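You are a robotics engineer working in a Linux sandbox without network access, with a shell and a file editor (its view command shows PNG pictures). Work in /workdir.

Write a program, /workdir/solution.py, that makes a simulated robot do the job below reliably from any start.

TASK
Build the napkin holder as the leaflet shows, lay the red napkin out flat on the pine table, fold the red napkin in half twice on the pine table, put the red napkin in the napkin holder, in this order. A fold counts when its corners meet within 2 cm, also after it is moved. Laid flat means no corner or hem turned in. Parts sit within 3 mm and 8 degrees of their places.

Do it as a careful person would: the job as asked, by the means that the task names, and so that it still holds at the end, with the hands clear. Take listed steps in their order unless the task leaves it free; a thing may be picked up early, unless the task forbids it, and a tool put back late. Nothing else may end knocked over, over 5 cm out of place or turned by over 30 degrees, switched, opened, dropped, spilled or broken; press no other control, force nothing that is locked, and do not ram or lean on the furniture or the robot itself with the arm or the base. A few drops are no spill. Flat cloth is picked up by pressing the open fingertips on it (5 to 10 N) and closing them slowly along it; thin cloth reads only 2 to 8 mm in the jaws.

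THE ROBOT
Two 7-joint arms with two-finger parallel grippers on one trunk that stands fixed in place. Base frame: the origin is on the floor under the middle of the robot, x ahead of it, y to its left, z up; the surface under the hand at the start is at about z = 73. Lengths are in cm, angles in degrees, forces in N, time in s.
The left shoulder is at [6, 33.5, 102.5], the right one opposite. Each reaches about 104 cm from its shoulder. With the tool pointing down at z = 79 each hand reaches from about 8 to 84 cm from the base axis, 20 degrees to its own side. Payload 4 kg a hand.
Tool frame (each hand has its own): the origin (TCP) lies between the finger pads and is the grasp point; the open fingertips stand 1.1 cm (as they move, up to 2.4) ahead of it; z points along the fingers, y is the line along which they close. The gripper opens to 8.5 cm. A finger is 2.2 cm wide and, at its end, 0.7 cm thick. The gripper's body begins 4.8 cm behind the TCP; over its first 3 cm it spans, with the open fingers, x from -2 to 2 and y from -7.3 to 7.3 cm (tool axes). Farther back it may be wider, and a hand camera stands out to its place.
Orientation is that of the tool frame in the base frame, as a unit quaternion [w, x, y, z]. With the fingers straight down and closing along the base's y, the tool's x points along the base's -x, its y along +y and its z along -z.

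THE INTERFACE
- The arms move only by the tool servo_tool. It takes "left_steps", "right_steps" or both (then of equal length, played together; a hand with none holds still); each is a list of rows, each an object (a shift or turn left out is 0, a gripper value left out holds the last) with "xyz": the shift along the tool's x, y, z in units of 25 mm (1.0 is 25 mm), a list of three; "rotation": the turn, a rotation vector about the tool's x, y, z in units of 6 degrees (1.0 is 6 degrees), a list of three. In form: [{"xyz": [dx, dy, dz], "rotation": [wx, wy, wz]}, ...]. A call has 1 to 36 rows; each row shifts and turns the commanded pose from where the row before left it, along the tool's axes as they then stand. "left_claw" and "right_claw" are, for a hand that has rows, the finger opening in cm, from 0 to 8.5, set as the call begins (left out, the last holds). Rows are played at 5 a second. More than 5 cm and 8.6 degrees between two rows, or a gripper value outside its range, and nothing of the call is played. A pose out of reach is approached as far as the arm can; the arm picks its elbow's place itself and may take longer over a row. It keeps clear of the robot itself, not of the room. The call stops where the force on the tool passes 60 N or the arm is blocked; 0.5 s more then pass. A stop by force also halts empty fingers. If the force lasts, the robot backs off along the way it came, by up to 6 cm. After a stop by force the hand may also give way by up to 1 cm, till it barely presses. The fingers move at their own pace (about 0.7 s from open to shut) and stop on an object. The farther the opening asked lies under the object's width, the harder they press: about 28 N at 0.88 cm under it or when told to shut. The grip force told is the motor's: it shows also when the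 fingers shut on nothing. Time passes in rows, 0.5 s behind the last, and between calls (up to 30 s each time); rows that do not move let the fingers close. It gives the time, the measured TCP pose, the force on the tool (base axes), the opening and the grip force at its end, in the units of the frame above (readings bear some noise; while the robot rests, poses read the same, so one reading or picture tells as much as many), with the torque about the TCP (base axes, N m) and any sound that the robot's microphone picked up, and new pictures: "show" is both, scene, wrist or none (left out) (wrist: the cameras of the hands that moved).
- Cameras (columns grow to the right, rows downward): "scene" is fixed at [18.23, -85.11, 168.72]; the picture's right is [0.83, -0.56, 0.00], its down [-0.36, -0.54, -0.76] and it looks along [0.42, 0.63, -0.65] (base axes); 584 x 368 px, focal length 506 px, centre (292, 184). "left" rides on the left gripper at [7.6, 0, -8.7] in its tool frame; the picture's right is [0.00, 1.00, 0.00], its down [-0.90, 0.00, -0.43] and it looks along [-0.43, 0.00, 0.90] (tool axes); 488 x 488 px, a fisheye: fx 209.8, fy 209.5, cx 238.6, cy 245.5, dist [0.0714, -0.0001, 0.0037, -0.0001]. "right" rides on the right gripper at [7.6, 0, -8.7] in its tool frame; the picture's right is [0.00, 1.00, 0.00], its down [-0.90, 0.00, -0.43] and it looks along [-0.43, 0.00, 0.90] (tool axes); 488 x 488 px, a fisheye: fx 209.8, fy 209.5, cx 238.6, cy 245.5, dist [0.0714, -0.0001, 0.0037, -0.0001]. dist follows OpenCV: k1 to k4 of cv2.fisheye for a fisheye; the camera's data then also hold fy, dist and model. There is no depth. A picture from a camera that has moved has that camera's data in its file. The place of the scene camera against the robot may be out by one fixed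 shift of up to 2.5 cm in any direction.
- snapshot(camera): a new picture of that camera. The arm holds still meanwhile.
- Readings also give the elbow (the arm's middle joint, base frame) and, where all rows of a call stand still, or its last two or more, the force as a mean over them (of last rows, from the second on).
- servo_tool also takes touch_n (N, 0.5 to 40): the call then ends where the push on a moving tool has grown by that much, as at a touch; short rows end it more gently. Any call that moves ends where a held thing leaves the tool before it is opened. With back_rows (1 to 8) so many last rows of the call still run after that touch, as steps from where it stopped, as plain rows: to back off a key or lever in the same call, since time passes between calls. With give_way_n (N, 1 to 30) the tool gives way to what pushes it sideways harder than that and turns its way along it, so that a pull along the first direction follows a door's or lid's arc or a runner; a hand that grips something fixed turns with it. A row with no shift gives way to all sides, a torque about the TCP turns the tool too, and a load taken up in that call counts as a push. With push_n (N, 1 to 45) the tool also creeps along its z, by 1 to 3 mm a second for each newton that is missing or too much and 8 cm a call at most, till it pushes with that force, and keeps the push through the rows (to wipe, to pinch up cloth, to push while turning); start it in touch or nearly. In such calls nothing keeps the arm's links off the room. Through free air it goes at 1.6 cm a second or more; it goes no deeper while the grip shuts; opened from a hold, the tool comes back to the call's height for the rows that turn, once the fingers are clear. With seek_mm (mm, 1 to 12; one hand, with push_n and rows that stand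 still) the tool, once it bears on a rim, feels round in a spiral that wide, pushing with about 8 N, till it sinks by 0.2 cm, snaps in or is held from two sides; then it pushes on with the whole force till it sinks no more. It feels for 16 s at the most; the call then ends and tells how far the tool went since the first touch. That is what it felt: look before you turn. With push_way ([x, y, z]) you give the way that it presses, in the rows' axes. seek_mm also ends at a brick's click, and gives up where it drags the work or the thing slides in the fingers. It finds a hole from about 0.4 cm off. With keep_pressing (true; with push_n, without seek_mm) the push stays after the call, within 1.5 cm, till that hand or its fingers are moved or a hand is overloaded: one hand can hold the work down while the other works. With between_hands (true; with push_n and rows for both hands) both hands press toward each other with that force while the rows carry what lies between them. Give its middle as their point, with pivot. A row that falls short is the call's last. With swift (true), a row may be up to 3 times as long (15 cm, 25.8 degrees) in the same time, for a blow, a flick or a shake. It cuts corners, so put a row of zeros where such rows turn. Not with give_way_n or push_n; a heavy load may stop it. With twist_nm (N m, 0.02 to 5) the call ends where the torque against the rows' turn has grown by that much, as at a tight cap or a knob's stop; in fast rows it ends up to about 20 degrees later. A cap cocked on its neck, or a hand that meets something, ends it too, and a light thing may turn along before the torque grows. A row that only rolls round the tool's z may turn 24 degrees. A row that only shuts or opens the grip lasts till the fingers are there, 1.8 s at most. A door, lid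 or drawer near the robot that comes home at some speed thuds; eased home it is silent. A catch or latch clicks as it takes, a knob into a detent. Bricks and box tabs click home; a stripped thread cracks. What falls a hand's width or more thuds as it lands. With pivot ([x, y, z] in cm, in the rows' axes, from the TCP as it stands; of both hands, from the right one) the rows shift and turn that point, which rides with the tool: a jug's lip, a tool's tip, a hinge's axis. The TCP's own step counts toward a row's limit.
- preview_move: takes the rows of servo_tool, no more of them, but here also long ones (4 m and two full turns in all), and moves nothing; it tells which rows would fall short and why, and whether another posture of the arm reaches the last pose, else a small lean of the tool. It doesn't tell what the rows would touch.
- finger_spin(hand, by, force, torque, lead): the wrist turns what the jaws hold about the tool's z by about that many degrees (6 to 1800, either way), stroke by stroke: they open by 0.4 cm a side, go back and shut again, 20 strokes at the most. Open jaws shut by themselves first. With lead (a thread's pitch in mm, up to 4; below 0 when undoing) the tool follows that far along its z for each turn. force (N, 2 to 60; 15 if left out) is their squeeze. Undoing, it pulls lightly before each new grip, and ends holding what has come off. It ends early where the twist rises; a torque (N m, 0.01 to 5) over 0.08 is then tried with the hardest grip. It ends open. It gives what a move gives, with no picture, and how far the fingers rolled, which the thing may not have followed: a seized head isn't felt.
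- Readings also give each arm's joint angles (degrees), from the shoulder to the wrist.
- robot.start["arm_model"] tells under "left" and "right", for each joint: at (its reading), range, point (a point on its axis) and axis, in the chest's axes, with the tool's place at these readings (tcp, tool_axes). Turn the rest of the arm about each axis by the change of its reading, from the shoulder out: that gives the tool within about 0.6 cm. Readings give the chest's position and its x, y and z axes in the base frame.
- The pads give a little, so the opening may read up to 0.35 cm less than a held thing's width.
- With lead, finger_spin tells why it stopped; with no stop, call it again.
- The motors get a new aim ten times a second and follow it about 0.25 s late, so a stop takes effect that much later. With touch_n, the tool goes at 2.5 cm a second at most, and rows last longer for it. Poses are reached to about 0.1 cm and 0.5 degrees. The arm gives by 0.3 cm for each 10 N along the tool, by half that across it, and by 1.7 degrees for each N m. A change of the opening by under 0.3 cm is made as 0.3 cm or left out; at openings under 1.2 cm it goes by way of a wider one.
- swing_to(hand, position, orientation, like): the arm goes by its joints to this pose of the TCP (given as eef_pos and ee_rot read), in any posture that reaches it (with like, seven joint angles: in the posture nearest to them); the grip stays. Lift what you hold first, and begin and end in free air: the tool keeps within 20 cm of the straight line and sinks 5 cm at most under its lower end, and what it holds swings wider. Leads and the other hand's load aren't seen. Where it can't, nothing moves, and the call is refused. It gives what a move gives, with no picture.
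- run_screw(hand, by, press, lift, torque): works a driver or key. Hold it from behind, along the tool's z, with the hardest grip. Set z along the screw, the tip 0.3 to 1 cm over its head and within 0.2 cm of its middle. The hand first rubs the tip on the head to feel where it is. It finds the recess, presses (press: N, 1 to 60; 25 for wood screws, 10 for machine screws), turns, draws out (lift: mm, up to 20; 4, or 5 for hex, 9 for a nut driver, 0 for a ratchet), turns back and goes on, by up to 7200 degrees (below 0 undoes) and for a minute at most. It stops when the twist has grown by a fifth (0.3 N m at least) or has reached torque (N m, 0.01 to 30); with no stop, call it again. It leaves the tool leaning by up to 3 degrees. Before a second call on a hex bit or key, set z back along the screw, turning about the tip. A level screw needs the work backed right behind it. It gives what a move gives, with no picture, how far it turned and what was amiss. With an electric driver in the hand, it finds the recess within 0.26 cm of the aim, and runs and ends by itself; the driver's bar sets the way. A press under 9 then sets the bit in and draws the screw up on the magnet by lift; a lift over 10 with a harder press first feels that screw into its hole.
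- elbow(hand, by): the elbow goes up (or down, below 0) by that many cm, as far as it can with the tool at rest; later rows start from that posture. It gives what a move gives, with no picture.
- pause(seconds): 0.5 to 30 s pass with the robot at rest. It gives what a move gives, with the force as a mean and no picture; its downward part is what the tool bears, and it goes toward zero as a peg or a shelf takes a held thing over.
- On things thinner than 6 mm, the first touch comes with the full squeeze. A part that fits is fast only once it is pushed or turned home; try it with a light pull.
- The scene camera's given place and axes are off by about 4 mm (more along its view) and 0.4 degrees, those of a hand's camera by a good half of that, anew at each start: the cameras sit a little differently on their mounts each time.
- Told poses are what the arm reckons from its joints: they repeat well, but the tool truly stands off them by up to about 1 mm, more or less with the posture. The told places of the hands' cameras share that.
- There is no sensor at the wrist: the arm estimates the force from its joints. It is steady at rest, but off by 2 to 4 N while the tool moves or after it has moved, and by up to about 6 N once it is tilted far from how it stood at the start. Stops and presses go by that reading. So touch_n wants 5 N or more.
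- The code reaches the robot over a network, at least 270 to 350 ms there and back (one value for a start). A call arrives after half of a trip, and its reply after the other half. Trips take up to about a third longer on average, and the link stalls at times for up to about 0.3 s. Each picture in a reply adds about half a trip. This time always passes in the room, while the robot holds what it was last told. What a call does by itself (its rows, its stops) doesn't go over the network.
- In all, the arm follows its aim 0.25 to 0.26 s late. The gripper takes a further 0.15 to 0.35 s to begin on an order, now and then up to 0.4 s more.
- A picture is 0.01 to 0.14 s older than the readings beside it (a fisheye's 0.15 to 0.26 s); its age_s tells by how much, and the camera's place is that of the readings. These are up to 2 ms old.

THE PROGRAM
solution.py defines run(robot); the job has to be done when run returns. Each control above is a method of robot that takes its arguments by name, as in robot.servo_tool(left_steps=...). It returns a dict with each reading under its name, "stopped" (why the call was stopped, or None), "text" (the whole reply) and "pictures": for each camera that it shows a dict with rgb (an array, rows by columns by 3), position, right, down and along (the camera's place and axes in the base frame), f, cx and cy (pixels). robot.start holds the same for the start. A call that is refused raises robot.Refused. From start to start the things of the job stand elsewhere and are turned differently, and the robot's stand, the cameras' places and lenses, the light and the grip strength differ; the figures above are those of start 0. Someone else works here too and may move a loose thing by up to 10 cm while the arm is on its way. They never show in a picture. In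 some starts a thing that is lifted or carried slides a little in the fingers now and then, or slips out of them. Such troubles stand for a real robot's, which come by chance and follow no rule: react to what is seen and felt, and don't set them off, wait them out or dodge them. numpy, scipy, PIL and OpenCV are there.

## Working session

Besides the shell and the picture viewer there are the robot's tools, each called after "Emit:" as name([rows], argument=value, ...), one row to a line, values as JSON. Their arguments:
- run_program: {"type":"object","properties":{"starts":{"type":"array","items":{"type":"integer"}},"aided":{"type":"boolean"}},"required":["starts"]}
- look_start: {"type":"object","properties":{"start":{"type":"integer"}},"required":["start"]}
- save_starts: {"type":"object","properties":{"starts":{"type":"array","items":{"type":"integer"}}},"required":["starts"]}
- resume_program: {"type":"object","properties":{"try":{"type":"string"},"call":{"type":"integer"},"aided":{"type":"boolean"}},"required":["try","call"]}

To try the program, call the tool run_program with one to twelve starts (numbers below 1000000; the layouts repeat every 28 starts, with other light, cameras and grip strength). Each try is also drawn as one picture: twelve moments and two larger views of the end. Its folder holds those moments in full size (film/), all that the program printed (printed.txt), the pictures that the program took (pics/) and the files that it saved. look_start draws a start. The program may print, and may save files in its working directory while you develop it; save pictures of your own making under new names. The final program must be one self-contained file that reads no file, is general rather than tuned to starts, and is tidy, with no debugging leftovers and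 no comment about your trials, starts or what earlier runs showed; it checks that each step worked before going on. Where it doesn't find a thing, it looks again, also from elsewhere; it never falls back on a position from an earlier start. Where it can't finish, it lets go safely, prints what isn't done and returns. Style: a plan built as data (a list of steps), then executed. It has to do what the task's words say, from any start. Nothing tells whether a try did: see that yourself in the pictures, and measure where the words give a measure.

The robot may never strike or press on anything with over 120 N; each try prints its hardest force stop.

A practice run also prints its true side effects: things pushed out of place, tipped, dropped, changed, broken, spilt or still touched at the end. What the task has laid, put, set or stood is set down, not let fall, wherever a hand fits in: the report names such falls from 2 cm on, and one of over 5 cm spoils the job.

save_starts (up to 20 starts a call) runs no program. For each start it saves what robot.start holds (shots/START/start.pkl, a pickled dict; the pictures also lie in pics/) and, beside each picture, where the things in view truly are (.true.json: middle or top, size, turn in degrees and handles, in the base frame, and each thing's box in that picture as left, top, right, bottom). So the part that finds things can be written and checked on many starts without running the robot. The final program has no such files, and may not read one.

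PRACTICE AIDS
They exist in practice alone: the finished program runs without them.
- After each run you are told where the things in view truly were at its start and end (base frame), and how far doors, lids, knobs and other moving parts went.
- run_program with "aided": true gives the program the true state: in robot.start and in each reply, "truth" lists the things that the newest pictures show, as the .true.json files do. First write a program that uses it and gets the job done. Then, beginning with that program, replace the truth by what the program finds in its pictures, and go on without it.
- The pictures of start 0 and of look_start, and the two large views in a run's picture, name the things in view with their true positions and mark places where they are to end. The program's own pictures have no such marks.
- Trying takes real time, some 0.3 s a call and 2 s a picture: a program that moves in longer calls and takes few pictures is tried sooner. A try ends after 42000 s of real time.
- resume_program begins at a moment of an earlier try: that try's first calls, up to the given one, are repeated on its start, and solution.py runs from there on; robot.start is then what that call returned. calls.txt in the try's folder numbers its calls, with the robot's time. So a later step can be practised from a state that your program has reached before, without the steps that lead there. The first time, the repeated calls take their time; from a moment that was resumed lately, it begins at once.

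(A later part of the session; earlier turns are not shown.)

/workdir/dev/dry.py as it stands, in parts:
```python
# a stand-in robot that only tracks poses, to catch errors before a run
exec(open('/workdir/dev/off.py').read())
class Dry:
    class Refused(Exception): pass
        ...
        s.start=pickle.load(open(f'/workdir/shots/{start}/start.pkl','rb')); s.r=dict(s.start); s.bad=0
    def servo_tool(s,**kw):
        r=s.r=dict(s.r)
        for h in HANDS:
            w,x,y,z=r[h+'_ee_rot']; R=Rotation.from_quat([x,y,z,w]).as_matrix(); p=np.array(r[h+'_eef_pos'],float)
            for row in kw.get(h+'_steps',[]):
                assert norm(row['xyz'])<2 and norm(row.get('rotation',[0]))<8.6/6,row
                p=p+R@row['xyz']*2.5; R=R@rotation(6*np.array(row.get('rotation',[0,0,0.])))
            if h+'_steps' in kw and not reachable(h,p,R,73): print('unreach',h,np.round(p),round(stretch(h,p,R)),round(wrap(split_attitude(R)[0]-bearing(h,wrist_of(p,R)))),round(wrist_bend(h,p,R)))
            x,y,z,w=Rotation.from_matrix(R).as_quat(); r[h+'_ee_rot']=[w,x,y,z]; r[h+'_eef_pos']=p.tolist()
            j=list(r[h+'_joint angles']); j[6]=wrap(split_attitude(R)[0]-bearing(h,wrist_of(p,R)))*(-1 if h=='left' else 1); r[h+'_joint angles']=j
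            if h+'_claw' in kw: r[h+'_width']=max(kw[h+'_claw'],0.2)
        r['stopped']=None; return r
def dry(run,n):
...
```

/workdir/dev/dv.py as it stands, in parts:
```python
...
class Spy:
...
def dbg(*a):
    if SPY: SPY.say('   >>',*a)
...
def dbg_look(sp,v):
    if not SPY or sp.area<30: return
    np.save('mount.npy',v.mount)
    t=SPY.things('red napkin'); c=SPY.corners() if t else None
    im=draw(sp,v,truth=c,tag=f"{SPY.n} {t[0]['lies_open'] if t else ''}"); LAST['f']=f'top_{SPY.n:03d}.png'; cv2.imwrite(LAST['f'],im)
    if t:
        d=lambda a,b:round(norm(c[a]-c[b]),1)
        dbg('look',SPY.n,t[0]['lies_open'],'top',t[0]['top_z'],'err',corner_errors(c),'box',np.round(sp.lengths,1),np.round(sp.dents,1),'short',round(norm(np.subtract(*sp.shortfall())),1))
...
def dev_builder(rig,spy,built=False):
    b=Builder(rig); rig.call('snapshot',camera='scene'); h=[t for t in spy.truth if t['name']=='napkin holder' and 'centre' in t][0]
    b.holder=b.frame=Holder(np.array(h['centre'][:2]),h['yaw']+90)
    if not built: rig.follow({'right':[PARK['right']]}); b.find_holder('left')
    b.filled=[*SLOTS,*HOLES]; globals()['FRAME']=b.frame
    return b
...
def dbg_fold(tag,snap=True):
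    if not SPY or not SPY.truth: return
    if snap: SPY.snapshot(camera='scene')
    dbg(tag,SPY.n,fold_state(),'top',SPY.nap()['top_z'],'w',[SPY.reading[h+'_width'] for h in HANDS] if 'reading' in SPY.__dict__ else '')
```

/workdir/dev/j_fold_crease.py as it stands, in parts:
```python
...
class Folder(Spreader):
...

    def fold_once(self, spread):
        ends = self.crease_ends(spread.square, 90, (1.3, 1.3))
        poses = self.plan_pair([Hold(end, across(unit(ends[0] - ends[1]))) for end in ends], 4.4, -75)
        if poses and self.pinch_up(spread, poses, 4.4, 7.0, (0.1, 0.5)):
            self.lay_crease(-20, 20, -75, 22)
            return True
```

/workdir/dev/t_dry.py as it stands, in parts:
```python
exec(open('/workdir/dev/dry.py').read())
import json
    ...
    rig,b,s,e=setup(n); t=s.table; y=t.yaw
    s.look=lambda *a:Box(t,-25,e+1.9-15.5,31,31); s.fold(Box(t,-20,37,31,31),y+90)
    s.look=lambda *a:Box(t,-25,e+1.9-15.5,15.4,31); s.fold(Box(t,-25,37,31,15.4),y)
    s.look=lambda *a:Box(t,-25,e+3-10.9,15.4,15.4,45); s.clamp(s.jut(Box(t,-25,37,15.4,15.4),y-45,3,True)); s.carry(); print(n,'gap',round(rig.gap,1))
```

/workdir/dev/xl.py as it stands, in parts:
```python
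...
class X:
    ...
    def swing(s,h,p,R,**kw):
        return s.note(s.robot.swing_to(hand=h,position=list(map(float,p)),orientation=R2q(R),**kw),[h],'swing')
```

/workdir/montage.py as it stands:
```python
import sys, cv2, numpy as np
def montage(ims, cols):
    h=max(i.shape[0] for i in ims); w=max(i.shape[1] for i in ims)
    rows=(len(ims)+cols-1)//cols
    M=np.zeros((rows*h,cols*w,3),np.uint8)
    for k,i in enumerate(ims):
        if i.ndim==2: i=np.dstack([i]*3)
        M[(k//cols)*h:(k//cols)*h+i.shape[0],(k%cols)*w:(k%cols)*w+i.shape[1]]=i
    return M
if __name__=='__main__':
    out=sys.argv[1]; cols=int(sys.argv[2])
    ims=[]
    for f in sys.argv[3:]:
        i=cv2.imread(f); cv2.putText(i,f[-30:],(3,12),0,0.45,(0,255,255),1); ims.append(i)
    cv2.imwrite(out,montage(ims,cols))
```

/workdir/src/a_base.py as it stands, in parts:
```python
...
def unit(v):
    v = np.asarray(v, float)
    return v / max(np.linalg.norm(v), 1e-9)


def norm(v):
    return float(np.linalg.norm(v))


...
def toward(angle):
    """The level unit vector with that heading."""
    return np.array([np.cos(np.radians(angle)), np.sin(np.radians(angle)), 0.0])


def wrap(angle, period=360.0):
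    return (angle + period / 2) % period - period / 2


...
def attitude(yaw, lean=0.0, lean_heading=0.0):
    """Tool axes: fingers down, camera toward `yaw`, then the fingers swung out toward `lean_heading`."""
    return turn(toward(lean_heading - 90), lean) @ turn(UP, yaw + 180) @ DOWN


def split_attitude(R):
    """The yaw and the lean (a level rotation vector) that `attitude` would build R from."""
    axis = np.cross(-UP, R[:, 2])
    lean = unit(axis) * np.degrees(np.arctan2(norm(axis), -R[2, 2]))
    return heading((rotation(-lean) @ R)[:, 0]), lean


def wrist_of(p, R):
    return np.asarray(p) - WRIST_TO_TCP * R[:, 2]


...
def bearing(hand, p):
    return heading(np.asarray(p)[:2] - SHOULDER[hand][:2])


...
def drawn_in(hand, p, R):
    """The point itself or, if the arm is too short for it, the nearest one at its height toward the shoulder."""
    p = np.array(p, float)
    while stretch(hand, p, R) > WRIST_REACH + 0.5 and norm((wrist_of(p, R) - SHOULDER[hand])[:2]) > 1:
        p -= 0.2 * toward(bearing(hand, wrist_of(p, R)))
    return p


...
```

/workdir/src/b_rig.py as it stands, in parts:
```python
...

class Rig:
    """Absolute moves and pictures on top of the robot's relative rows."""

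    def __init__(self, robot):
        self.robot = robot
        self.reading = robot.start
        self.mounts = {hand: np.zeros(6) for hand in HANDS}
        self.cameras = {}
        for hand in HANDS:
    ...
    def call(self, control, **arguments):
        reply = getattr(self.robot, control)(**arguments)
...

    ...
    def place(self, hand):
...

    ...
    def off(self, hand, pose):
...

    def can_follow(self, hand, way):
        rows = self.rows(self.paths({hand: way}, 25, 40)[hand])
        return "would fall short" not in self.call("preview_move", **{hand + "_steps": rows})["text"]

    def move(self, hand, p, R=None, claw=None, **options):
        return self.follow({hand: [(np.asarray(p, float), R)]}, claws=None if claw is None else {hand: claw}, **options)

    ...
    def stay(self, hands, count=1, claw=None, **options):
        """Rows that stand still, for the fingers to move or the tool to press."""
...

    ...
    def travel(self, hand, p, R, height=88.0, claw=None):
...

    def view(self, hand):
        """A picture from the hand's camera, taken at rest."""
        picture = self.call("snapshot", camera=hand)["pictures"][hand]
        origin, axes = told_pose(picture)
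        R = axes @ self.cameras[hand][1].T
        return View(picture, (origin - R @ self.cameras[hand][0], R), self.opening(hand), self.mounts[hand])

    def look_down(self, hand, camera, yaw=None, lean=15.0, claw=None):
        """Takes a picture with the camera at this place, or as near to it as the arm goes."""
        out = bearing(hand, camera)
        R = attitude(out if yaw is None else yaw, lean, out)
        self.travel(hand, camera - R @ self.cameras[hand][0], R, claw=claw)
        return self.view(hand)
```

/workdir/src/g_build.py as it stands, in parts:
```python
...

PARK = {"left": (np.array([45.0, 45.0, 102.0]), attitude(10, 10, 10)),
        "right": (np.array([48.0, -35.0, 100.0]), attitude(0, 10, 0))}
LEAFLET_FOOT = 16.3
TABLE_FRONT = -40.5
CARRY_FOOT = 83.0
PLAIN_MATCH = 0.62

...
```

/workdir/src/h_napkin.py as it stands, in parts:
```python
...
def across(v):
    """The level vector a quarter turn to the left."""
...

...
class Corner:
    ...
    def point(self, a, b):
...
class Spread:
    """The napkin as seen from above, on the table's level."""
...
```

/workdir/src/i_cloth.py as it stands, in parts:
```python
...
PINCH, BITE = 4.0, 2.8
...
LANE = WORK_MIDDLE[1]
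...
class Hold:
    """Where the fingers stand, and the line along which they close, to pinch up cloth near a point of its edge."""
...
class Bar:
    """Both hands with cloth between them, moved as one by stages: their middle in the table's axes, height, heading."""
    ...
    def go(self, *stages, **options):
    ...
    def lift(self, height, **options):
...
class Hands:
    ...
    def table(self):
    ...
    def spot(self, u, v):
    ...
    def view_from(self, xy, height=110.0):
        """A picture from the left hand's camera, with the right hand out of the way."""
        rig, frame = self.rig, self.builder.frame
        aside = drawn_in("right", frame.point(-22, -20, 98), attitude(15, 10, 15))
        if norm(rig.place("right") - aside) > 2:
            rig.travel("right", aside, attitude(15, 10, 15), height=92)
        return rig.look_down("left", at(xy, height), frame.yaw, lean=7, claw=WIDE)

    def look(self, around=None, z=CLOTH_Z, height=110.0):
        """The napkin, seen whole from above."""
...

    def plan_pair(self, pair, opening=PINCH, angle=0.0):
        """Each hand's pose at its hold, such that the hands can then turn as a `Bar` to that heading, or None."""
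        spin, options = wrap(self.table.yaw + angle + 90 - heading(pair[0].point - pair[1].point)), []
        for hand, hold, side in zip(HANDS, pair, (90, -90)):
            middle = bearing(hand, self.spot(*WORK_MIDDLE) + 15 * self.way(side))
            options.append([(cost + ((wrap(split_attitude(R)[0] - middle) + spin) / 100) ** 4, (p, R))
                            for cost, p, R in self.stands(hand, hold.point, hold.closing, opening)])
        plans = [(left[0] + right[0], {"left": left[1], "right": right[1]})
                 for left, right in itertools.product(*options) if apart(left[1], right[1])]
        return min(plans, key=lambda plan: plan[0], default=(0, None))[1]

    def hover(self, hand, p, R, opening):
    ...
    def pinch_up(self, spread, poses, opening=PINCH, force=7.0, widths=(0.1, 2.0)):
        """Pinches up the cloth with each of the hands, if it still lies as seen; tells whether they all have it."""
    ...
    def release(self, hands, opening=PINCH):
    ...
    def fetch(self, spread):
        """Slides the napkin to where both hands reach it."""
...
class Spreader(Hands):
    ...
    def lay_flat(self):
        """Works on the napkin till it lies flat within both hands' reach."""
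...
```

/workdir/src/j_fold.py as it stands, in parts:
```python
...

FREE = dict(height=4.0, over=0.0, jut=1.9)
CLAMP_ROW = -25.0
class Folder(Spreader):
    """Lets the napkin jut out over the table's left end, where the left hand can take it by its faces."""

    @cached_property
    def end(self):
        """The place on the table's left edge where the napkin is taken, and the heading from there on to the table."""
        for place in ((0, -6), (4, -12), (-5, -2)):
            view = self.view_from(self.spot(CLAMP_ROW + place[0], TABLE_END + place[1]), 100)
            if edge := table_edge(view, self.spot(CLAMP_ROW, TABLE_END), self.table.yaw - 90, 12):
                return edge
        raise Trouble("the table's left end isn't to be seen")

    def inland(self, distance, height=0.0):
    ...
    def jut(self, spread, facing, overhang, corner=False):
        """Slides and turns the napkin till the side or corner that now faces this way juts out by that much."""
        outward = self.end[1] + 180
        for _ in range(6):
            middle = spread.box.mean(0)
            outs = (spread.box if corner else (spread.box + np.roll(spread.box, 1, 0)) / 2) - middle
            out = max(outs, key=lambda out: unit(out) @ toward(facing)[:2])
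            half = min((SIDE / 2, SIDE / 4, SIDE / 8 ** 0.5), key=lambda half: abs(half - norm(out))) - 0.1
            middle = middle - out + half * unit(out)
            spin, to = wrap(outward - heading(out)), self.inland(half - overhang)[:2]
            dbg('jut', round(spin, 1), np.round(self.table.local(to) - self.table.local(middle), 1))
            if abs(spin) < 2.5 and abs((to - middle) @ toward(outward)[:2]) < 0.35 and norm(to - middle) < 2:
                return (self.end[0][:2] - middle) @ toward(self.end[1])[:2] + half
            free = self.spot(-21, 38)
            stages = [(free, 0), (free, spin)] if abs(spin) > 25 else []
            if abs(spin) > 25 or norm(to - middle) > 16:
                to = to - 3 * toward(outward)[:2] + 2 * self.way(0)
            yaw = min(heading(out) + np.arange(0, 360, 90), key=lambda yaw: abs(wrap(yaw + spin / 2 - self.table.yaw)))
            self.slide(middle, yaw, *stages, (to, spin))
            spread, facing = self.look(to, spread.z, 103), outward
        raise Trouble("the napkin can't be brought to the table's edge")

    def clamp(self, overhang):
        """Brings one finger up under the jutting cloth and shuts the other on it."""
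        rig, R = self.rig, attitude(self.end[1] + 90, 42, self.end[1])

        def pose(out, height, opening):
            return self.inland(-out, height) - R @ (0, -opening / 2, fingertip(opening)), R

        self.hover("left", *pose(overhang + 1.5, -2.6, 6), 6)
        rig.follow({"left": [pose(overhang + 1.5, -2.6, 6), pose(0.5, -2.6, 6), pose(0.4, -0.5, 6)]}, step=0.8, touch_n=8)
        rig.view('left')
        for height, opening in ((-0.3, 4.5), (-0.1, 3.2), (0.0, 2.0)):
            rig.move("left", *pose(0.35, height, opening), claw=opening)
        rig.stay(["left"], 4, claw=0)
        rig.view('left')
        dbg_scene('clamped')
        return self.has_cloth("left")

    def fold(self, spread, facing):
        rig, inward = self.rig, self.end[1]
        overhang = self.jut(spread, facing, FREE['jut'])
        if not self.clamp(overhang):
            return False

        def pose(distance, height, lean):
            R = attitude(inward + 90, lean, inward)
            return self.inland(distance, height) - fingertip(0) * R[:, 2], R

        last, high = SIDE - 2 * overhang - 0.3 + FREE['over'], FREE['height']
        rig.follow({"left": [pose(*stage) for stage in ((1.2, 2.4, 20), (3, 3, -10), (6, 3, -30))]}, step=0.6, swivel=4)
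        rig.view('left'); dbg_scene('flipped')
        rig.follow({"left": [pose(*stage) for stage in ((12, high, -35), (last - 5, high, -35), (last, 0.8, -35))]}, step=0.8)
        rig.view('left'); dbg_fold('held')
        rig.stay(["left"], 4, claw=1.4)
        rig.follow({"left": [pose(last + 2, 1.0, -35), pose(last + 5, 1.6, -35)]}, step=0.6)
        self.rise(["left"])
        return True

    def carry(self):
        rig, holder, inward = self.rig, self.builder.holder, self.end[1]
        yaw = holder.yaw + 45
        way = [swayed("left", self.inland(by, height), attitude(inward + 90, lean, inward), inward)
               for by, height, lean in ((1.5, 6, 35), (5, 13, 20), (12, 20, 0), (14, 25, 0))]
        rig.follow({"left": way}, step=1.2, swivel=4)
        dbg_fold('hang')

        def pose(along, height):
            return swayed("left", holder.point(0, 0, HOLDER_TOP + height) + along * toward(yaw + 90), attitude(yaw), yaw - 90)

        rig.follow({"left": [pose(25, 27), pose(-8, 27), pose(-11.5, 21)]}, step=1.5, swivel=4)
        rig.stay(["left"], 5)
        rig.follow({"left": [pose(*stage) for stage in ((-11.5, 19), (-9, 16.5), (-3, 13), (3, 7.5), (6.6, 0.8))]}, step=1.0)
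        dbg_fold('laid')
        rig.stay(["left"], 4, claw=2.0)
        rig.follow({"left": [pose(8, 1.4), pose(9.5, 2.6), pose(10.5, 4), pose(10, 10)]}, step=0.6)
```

```bash
cd /workdir && python - <<'P'
s=open('src/b_rig.py').read()
i=s.index('    def can_follow'); j=s.index('    def move(')
s=s[:i]+s[j:]
s=s.replace('''    def view(self, hand):''','''    def swing(self, hand, p, R, posture):
        """Takes the arm to a pose in free air, with its first six joints as near to these angles as they can be."""
        x, y, z, w = Rotation.from_matrix(R).as_quat()
        roll = wrap(split_attitude(R)[0] - bearing(hand, wrist_of(p, R))) * (-1 if hand == "left" else 1)
        try:
            self.call("swing_to", hand=hand, position=np.asarray(p).tolist(), orientation=[w, x, y, z], like=[*posture, roll])
        except self.robot.Refused as e:
            dbg('swing refused', str(e)[:150])
            self.travel(hand, p, R)

    def unwind(self, hand):
        """Gives the arm its elbow-up posture again, if it has drifted far from it."""
        joints = self.joints(hand)
        if min(joints[1], joints[5]) < -5 or np.abs(joints[[0, 2, 4]]).max() > 95:
            self.travel(hand, *PARK[hand], height=95)
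            self.swing(hand, *PARK[hand], ELBOW_UP)

    def view(self, hand):''')
s=s.replace('''        out = bearing(hand, camera)
''','''        self.unwind(hand)
        out = bearing(hand, camera)
''')
s=s.replace('''class Rig:''','''PARK = {"left": (np.array([45.0, 45.0, 102.0]), attitude(10, 10, 10)),
        "right": (np.array([48.0, -35.0, 100.0]), attitude(0, 10, 0))}
ELBOW_UP = (0, 15, 0, 95, 0, 60)


class Rig:''')
open('src/b_rig.py','w').write(s)
s=open('src/g_build.py').read()
i=s.index('PARK = {'); j=s.index('LEAFLET_FOOT =')
open('src/g_build.py','w').write(s[:i]+s[j:])
s=open('src/i_cloth.py').read()
s=s.replace('''        if norm(rig.place("right") - aside) > 2:
            rig.travel("right", aside, attitude(15, 10, 15), height=92)
        return rig.look_down("left", at(xy, height), frame.yaw, lean=7, claw=WIDE)
''','''        if rig.place("right")[1] > aside[1] + 2:
            rig.travel("right", aside, attitude(15, 10, 15), height=92)
        rig.unwind("right")
        cramped = max(38 - norm((at(xy, 0) - SHOULDER["left"])[:2]), 0)
        return rig.look_down("left", at(xy, height) + cramped * toward(frame.yaw), frame.yaw, lean=7, claw=WIDE)
''')
s=s.replace('''    def plan_pair(self, pair, opening=PINCH, angle=0.0):
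        """Each hand's pose at its hold, such that the hands can then turn as a `Bar` to that heading, or None."""
        spin, options = wrap(self.table.yaw + angle + 90 - heading''','''    def plan_pair(self, pair, opening=PINCH):
        """Each hand's pose at its hold, such that the hands can then turn to stand side by side, or None."""
        spin, options = wrap(self.table.yaw + 90 - heading''')
open('src/i_cloth.py','w').write(s)

s=open('src/j_fold.py').read()
s=s.replace("FREE = dict(height=4.0, over=0.0, jut=1.9)","FREE = dict(height=4.0, over=0.5, jut=2.1, bias=0.0, run=22.0, pull=0.0)")
s=s.replace('''    @cached_property
    def end(self):''','''    def fold_once(self, spread):
        """Lifts the napkin at both ends of the crease and lays the hanging halves down together."""
        middles = (spread.square + np.roll(spread.square, -1, 0)) / 2
        left, right = (max(middles, key=lambda point: point @ self.way(angle)) for angle in (90, -90))
        way = unit(left - right)
        left, right = (end - FREE['bias'] * across(way) for end in (left, right))
        poses = self.plan_pair([Hold(left - 1.3 * way, across(way)), Hold(right + 1.3 * way, across(way))], 4.4)
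        if not poses or not self.pinch_up(spread, poses, 4.4, 7.0, (0.1, 0.5)):
            return False
        bar, run = Bar(self.rig, self.table), FREE['run']
        bar.width += FREE['pull']
        bar.lift(19, step=1.2)
        stages = [(CLAMP_ROW - SIDE / 4 + share * run, LANE + 2, height, 0)
                  for share, height in ((1, 19), (1, 17.5), (0.87, 14), (0.6, 10.5), (0.27, 4.5), (0, 0.9))]
        bar.go(stages[0], step=1.5, swivel=4)
        self.rig.stay(HANDS, 5)
        dbg_fold('hang1')
        bar.go(*stages[1:], step=1.2)
        self.release(HANDS, 3.5)
        return True

    @cached_property
    def end(self):''')
s=s.replace('''            if abs(spin) < 2.5 and abs((to - middle) @ toward(outward)[:2]) < 0.35 and norm(to - middle) < 2:''','''            slack = 2.0 if corner else 1.0
            if abs(spin) < 2 * slack and abs((to - middle) @ toward(outward)[:2]) < 0.35 * slack and norm(to - middle) < 0.8:''')
s=s.replace('''                to = to - 3 * toward(outward)[:2] + 2 * self.way(0)
''','''                to = to - 3 * toward(outward)[:2]
            to = to + 0.25 * unit(to - middle)
''')
s=s.replace('''        self.hover("left", *pose(overhang + 1.5, -2.6, 6), 6)
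''','''        rig.swing("left", drawn_in("left", pose(-2, 11, 6)[0], R), R, (-24, 55, 34, 80, -50, 90))
        rig.move("left", *pose(overhang + 1.5, 1.4, 6), claw=6)
''')
s=s.replace("def fold(self, spread, facing):","def fold_again(self, spread, facing):")
s=s.replace('''        yaw = holder.yaw + 45
''','''        yaw = holder.yaw + 45
        rig.travel("right", *PARK["right"], height=92)
''')
open('src/j_fold.py','w').write(s)
P
cat > solution.py <<'P'
exec(open('/workdir/dev/off.py').read())
import os
START=int(os.getcwd().split('start')[-1].split('_')[0])
def run(robot):
    global SPY
    SPY=spy=Spy(robot); rig=Rig(spy); b=dev_builder(rig,spy); s=Folder(rig,b)
    FREE.update({0:dict(height=3),8:dict(height=4.5,pull=0.4),9:dict(height=6,run=17),20:dict(height=6,over=1.0,bias=0.3),22:dict(height=4.5,over=1.0,run=17,pull=0.4),25:dict(height=8,bias=0.3,pull=0.4)}[START])
    try:
        s.fetch(s.look(s.spot(8,34))); sp=s.lay_flat(); y=s.table.yaw
        assert s.fold_once(sp); sp=s.look(s.spot(-25,39),73.3,103); dbg_fold('F1',0)
        assert s.fold_again(sp,y+90); sp=s.look(s.spot(-25,37),73.4,100); dbg_fold('F2',0)
        s.clamp(s.jut(sp,y-45,3.0,True)); s.carry(); dbg_look(Spread([v:=s.view_from(b.holder.point(-3,3),100)],b.holder.middle,76),v); dbg_fold('END',0)
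    except Exception as e: print(repr(e))
P
sed -i 's/s.fold(Box(t,-20,37,31,31),y+90)/s.fold_once(Box(t,-20,37,31,31))/; s/s.fold(Box(t,-25,37,31,15.4),y)/s.view_from(s.spot(-25,37)); s.fold_again(Box(t,-25,37,31,15.4),y)/' dev/t_dry.py; python - <<'P'
s=open('/workdir/dev/dry.py').read()
s=s.replace("    def servo_tool","    def swing_to(s,**kw): raise s.Refused()\n    def servo_tool")
open('/workdir/dev/dry.py','w').write(s)
P
python dev/t_dry.py | tr '\n' ';'
```

```text
0 gap 12.7;7 gap 8.9;9 gap 13.9;12 gap 11.4;13 gap 13.9;16 gap 13.9;19 gap 13.9;20 gap 13.9;22 gap 13.6;25 gap 13.9;
```

```bash
cd /workdir && ls && wc -l src/*.py dev/* && cat solution.py
```

```text
__pycache__
dev
montage.py
pics
runs
shots
solution.py
src
start0
tab.py
v
    146 src/a_base.py
    149 src/b_rig.py
    138 src/c_view.py
    107 src/d_holder.py
    218 src/e_parts.py
     90 src/f_grips.py
    391 src/g_build.py
    213 src/h_napkin.py
    324 src/i_cloth.py
    134 src/j_fold.py
      0 dev/__pycache__
      1 dev/cl.py
     27 dev/dry.py
     95 dev/dv.py
      3 dev/fs.sh
     42 dev/head1.py
    254 dev/i_cloth_v1.py
    239 dev/i_cloth_v2.py
      8 dev/inhand.py
     39 dev/j_fold_crease.py
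      4 dev/lg.sh
      3 dev/mounts.pkl
     26 dev/off.py
     14 dev/res.py
     14 dev/rows.sh
     10 dev/scn.sh
     13 dev/show.py
     13 dev/sol_build.py
      2 dev/t_col.py
     32 dev/t_dry.py
     25 dev/t_edge.py
      9 dev/t_h2.py
     11 dev/t_held.py
     13 dev/t_holder.py
      9 dev/t_n0.py
      7 dev/t_n1.py
      6 dev/t_n2.py
      9 dev/t_n3.py
     16 dev/t_parts.py
     20 dev/t_w.py
     47 dev/t_w2.py
      9 dev/tops.sh
     40 dev/xl.py
     15 dev/z.py
   2985 totalwc: dev/__pycache__: Is a directory
```

```bash
cd /workdir && cat src/j_fold.py && cat dev/off.py dev/dv.py
```

```text
# ---------------------------------------------------------------- folding

FREE = dict(height=4.0, over=0.5, jut=2.1, bias=0.0, run=22.0, pull=0.0)
CLAMP_ROW = -25.0


class Folder(Spreader):
    """Lets the napkin jut out over the table's left end, where the left hand can take it by its faces."""

    def fold_once(self, spread):
        """Lifts the napkin at both ends of the crease and lays the hanging halves down together."""
        middles = (spread.square + np.roll(spread.square, -1, 0)) / 2
        left, right = (max(middles, key=lambda point: point @ self.way(angle)) for angle in (90, -90))
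        way = unit(left - right)
        left, right = (end - FREE['bias'] * across(way) for end in (left, right))
        poses = self.plan_pair([Hold(left - 1.3 * way, across(way)), Hold(right + 1.3 * way, across(way))], 4.4)
        if not poses or not self.pinch_up(spread, poses, 4.4, 7.0, (0.1, 0.5)):
            return False
        bar, run = Bar(self.rig, self.table), FREE['run']
        bar.width += FREE['pull']
        bar.lift(19, step=1.2)
        stages = [(CLAMP_ROW - SIDE / 4 + share * run, LANE + 2, height, 0)
                  for share, height in ((1, 19), (1, 17.5), (0.87, 14), (0.6, 10.5), (0.27, 4.5), (0, 0.9))]
        bar.go(stages[0], step=1.5, swivel=4)
        self.rig.stay(HANDS, 5)
        dbg_fold('hang1')
        bar.go(*stages[1:], step=1.2)
        self.release(HANDS, 3.5)
        return True

    @cached_property
    def end(self):
        """The place on the table's left edge where the napkin is taken, and the heading from there on to the table."""
        for place in ((0, -6), (4, -12), (-5, -2)):
            view = self.view_from(self.spot(CLAMP_ROW + place[0], TABLE_END + place[1]), 100)
            if edge := table_edge(view, self.spot(CLAMP_ROW, TABLE_END), self.table.yaw - 90, 12):
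                return edge
        raise Trouble("the table's left end isn't to be seen")

    def inland(self, distance, height=0.0):
        return self.end[0] + distance * toward(self.end[1]) + height * UP

    def slide(self, xy, yaw, *stages):
        """Presses on the napkin with open fingers and takes it through stages of place and turn."""
        R = attitude(yaw)
        p = touching(xy, R, WIDE)
        self.hover("left", p, R, WIDE)
        self.press("left", p, R, 8.0)
        z = self.rig.place("left")[2]
        self.rig.follow({"left": [(at(xy, z), attitude(yaw + spin)) for xy, spin in stages]}, step=1.2, swivel=4, push_n=8.0)
        self.rise(["left"])

    def jut(self, spread, facing, overhang, corner=False):
        """Slides and turns the napkin till the side or corner that now faces this way juts out by that much."""
        outward = self.end[1] + 180
        for _ in range(6):
            middle = spread.box.mean(0)
            outs = (spread.box if corner else (spread.box + np.roll(spread.box, 1, 0)) / 2) - middle
            out = max(outs, key=lambda out: unit(out) @ toward(facing)[:2])
            half = min((SIDE / 2, SIDE / 4, SIDE / 8 ** 0.5), key=lambda half: abs(half - norm(out))) - 0.1
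            middle = middle - out + half * unit(out)
            spin, to = wrap(outward - heading(out)), self.inland(half - overhang)[:2]
            dbg('jut', round(spin, 1), np.round(self.table.local(to) - self.table.local(middle), 1))
            slack = 2.0 if corner else 1.0
            if abs(spin) < 2 * slack and abs((to - middle) @ toward(outward)[:2]) < 0.35 * slack and norm(to - middle) < 0.8:
                return (self.end[0][:2] - middle) @ toward(self.end[1])[:2] + half
            free = self.spot(-21, 38)
            stages = [(free, 0), (free, spin)] if abs(spin) > 25 else []
            if abs(spin) > 25 or norm(to - middle) > 16:
                to = to - 3 * toward(outward)[:2]
            to = to + 0.25 * unit(to - middle)
            yaw = min(heading(out) + np.arange(0, 360, 90), key=lambda yaw: abs(wrap(yaw + spin / 2 - self.table.yaw)))
            self.slide(middle, yaw, *stages, (to, spin))
            spread, facing = self.look(to, spread.z, 103), outward
        raise Trouble("the napkin can't be brought to the table's edge")

    def clamp(self, overhang):
        """Brings one finger up under the jutting cloth and shuts the other on it."""
        rig, R = self.rig, attitude(self.end[1] + 90, 42, self.end[1])

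        def pose(out, height, opening):
            return self.inland(-out, height) - R @ (0, -opening / 2, fingertip(opening)), R

        rig.swing("left", drawn_in("left", pose(-2, 11, 6)[0], R), R, (-24, 55, 34, 80, -50, 90))
        rig.move("left", *pose(overhang + 1.5, 1.4, 6), claw=6)
        rig.follow({"left": [pose(overhang + 1.5, -2.6, 6), pose(0.5, -2.6, 6), pose(0.4, -0.5, 6)]}, step=0.8, touch_n=8)
        rig.view('left')
        for height, opening in ((-0.3, 4.5), (-0.1, 3.2), (0.0, 2.0)):
            rig.move("left", *pose(0.35, height, opening), claw=opening)
        rig.stay(["left"], 4, claw=0)
        rig.view('left')
        dbg_scene('clamped')
        return self.has_cloth("left")

    def fold_again(self, spread, facing):
        rig, inward = self.rig, self.end[1]
        overhang = self.jut(spread, facing, FREE['jut'])
        if not self.clamp(overhang):
            return False

        def pose(distance, height, lean):
            R = attitude(inward + 90, lean, inward)
            return self.inland(distance, height) - fingertip(0) * R[:, 2], R

        last, high = SIDE - 2 * overhang - 0.3 + FREE['over'], FREE['height']
        rig.follow({"left": [pose(*stage) for stage in ((1.2, 2.4, 20), (3, 3, -10), (6, 3, -30))]}, step=0.6, swivel=4)
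        rig.view('left'); dbg_scene('flipped')
        rig.follow({"left": [pose(*stage) for stage in ((12, high, -35), (last - 5, high, -35), (last, 0.8, -35))]}, step=0.8)
        rig.view('left'); dbg_fold('held')
        rig.stay(["left"], 4, claw=1.4)
        rig.follow({"left": [pose(last + 2, 1.0, -35), pose(last + 5, 1.6, -35)]}, step=0.6)
        self.rise(["left"])
        return True

    def carry(self):
        rig, holder, inward = self.rig, self.builder.holder, self.end[1]
        yaw = holder.yaw + 45
        rig.travel("right", *PARK["right"], height=92)
        way = [swayed("left", self.inland(by, height), attitude(inward + 90, lean, inward), inward)
               for by, height, lean in ((1.5, 6, 35), (5, 13, 20), (12, 20, 0), (14, 25, 0))]
        rig.follow({"left": way}, step=1.2, swivel=4)
        dbg_fold('hang')

        def pose(along, height):
            return swayed("left", holder.point(0, 0, HOLDER_TOP + height) + along * toward(yaw + 90), attitude(yaw), yaw - 90)

        rig.follow({"left": [pose(25, 27), pose(-8, 27), pose(-11.5, 21)]}, step=1.5, swivel=4)
        rig.stay(["left"], 5)
        rig.follow({"left": [pose(*stage) for stage in ((-11.5, 19), (-9, 16.5), (-3, 13), (3, 7.5), (6.6, 0.8))]}, step=1.0)
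        dbg_fold('laid')
        rig.stay(["left"], 4, claw=2.0)
        rig.follow({"left": [pose(8, 1.4), pose(9.5, 2.6), pose(10.5, 4), pose(10, 10)]}, step=0.6)
# offline helpers
exec(open('/workdir/dev/dv.py').read())
import sys; sys.path.insert(0,'/workdir')
from montage import montage
def load(run,n):
    d=sorted(glob.glob(f'/workdir/runs/*{run}'))[-1]
    return pickle.load(open(f'{d}/pic_{n:03d}.pkl','rb'))
def named(t,name): return [x for x in t if name in x['name'] and 'centre' in x and 'leaflet' not in x['name']]
def bgr(a): return np.clip(a,0,255).astype(np.uint8)[...,::-1].copy()
STARTS=[2,5,6,7,8,13,16,20,22,25,26,27]

CAM=np.array([[0,1,0],[-0.903,0,-0.43],[-0.43,0,0.903]]).T
def mkview(pic,opening=8.5,mount=np.zeros(6)):
    told=np.column_stack([pic[k] for k in ("right","down","along")]); R=told@CAM.T
    return View(pic,pic.get('tool',(np.array(pic['position'])-R@[7.6,0,-8.7],R)),pic.get('opening',opening),mount)
def centre(p): return p.points([0,0,2.1 if p.shape is FENCE else 3.2])
def cmp(p,t):
    ts=named(t,p.shape.name); b=min(ts,key=lambda x:norm(centre(p)-x['centre']))
    dy=wrap(heading(p.axes[:,0])-b['yaw'],180) if p.shape is FENCE else 0
    return f"{np.round(centre(p)-b['centre'],1).tolist()} y{dy:.0f} t{p.tilt:.0f}/{b['tilt']} m{p.match:.2f}"
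def overlay(v,parts):
    im=cv2.resize(bgr(v.rgb),None,fx=2,fy=2)
    for p in parts:
        s=cv2.resize(silhouette(v,p,np.zeros(2,int),np.array([488,488])),None,fx=2,fy=2)
        cs,_=cv2.findContours((s>0.5).astype(np.uint8),cv2.RETR_LIST,cv2.CHAIN_APPROX_NONE); cv2.drawContours(im,cs,-1,(255,0,255),1)
    return im
# development helpers: loads the sources, logs every call to log.txt
import glob, time, pickle
for _f in sorted(glob.glob('/workdir/src/*.py')): exec(compile(open(_f).read(),_f,'exec'))
class Spy:
    def __init__(s,robot):
        s._r=robot; s.start=robot.start; s.Refused=robot.Refused; s.truth=robot.start.get('truth'); s.n=0; s.t0=time.time(); s.f=open('log.txt','w')
        for c in HANDS:
            if c not in s.start['pictures']: s.start['pictures'][c]=s.snapshot(camera=c)['pictures'][c]
    def say(s,*a): print(*a,file=s.f,flush=True)
    def things(s,name): return [t for t in s.truth or [] if name in t['name']]
    def nap(s): return s.things('red napkin')[0]
    def corners(s): return np.array(s.nap()['own_corners'])
    def __getattr__(s,name):
        def f(**kw):
            r=getattr(s._r,name)(**kw); s.n+=1
            if r.get('truth'):
                names={t['name'] for t in r['truth']}
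                s.truth=r['truth']+[t for t in s.truth or [] if t['name'] not in names]
            hs=[h for h in HANDS if h+'_steps' in kw or kw.get('hand')==h]
            o={k:(len(v) if k.endswith('steps') else np.round(v,2).tolist() if not isinstance(v,(str,bool)) else v) for k,v in kw.items()}
            if 'left_eef_pos' in r: s.reading=r
            if 'clock' in r:
                s.say(s.n,name[:5],o,'t',r['clock'],'real',round(time.time()-s.t0),(r['stopped'] or '')[:90],*[f"| {h[0]} {r[h+'_eef_pos']} w {r[h+'_width']} g {r[h+'_grip_force']} F {r[h+'_contact_force']} j {np.round(r[h+'_joint angles']).astype(int).tolist()}" for h in hs],*['## '+l[:200] for l in r['text'].split('\n') if not l.startswith(('clock','left_','right_','chest','left joints allow','right joints allow','stopped in row'))])
            else: s.say(s.n,name,o,r['text'][:200])
            if r['pictures']:
                s.last=r['pictures']
                for c,p in r['pictures'].items():
                    if c!='scene' and 'left_eef_pos' in r:
                        w,x,y,z=r[c+'_ee_rot']; p['tool']=(np.array(r[c+'_eef_pos']),Rotation.from_quat([x,y,z,w]).as_matrix()); p['opening']=r[c+'_width']
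                pickle.dump((r['pictures'],r.get('truth')),open(f'pic_{s.n:03d}.pkl','wb'))
            return r
        return f
def shot(spy,cam='scene',tag=''):
    r=spy.snapshot(camera=cam)
    if spy.things('red napkin'):
        c=spy.corners(); d=lambda a,b:round(norm(c[a]-c[b]),1)
        print(spy.n,tag,c.tolist(),spy.nap()['lies_open'],'top',spy.nap()['top_z'],'sides',d(0,1),d(1,2),d(2,3),d(3,0),'diag',d(0,2),d(1,3))
    return r['pictures'][cam]
SPY=None
def dbg(*a):
    if SPY: SPY.say('   >>',*a)
def top(v,mid,half=24,cell=0.1,z=73.1):
    return np.clip(v.sample(v.rgb,Grid(mid,half,cell).points(z)),0,255).astype(np.uint8)[::-1,::-1,::-1].copy()
def _P(xy): return tuple(int(round(x)) for x in (LAST['n']-LAST['g'].cells(xy))[::-1])
LAST={}
def draw(sp,v,half=24,mid=None,truth=None,tag=''):
    mid=sp.middle if mid is None else mid
    g=Grid(mid,half,0.125); im=top(v,mid,half,0.125); LAST.update(g=g,n=g.shape[0]-1,im=im); P=_P
    for c in sp.points:
        col=(0,255,0) if c.plain>0.4 else (255,200,0)
        if c.plain>0.08: cv2.putText(im,f'{c.plain:.2f}',P(c.point(-2,-2)),0,0.45,col,1)
    for k,c in enumerate(truth if truth is not None else []): cv2.circle(im,P(c),2,(255,0,0),-1); cv2.putText(im,str(k),P(c),0,0.45,(255,255,255),1)
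    a,b=sp.shortfall(); cv2.putText(im,f'{tag} {sp.area/SIDE**2:.2f} s{norm(a-b):.1f}',(4,16),0,0.55,(255,255,255),2)
    return im
def dbg_look(sp,v):
    if not SPY or sp.area<30: return
    np.save('mount.npy',v.mount)
    t=SPY.things('red napkin'); c=SPY.corners() if t else None
    im=draw(sp,v,truth=c,tag=f"{SPY.n} {t[0]['lies_open'] if t else ''}"); LAST['f']=f'top_{SPY.n:03d}.png'; cv2.imwrite(LAST['f'],im)
    if t:
        d=lambda a,b:round(norm(c[a]-c[b]),1)
        dbg('look',SPY.n,t[0]['lies_open'],'top',t[0]['top_z'],'err',corner_errors(c),'box',np.round(sp.lengths,1),np.round(sp.dents,1),'short',round(norm(np.subtract(*sp.shortfall())),1))
def dbg_pair(pair):
    if not SPY: return
    for h in pair: cv2.line(LAST['im'],_P(h.point-1.75*h.closing),_P(h.point+1.75*h.closing),(0,255,255),2)
    cv2.imwrite(LAST['f'],LAST['im'])
def dev_builder(rig,spy,built=False):
    b=Builder(rig); rig.call('snapshot',camera='scene'); h=[t for t in spy.truth if t['name']=='napkin holder' and 'centre' in t][0]
    b.holder=b.frame=Holder(np.array(h['centre'][:2]),h['yaw']+90)
    if not built: rig.follow({'right':[PARK['right']]}); b.find_holder('left')
    b.filled=[*SLOTS,*HOLES]; globals()['FRAME']=b.frame
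    return b
def dbg_scene(tag):
    if not SPY or not SPY.truth: return
    SPY.snapshot(camera='scene'); r=SPY.reading; c=SPY.corners(); o=[]
    for h in HANDS:
        w,x,y,z=r[h+'_ee_rot']; R=Rotation.from_quat([x,y,z,w]).as_matrix(); l=(c-r[h+'_eef_pos'])@R-(0,0,2.45); k=np.linalg.norm(l,axis=1).argmin(); o+=[int(k),np.round(l[k],1).tolist()]
    dbg(tag,SPY.n,*o,'z',c[:,2].tolist())
def corner_errors(c):
    """each corner's distance from the square that the best three (or two) fit"""
    best=None
    for k in range(4):
        w=unit((c[(k+1)%4]-c[k])[:2]); m=(c[k]+c[(k+1)%4])[:2]/2; n=across(w); n=n*np.sign((c.mean(0)[:2]-m)@n)
        q=np.roll([m-w*SIDE/2,m+w*SIDE/2,m+w*SIDE/2+n*SIDE,m-w*SIDE/2+n*SIDE],k,0); e=np.linalg.norm(np.c_[q,[73.1]*4]-c,axis=1)
        if best is None or e.sum()<best.sum(): best=e
    return np.round(best,1).tolist()
def fold_state():
    c=SPY.corners(); l=np.c_[FRAME.local(c),c[:,2]-73]; D=np.linalg.norm(c[:,None]-c,axis=-1); f=lambda a:' '.join(f'{x:.1f}' for x in a)
    if D.max()<15: m=l.mean(0)*(1,1,0); return f'max {D.max():.1f} at {f(m[:2])} : '+' | '.join(f(x) for x in l-m)
    ps=((0,1),(3,2)) if D[0,1]<D[0,3] else ((0,3),(1,2))
    return ' | '.join(f'{a}-{b} {f(l[a]-l[b])}' for a,b in ps)
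def dbg_fold(tag,snap=True):
    if not SPY or not SPY.truth: return
    if snap: SPY.snapshot(camera='scene')
    dbg(tag,SPY.n,fold_state(),'top',SPY.nap()['top_z'],'w',[SPY.reading[h+'_width'] for h in HANDS] if 'reading' in SPY.__dict__ else '')
```

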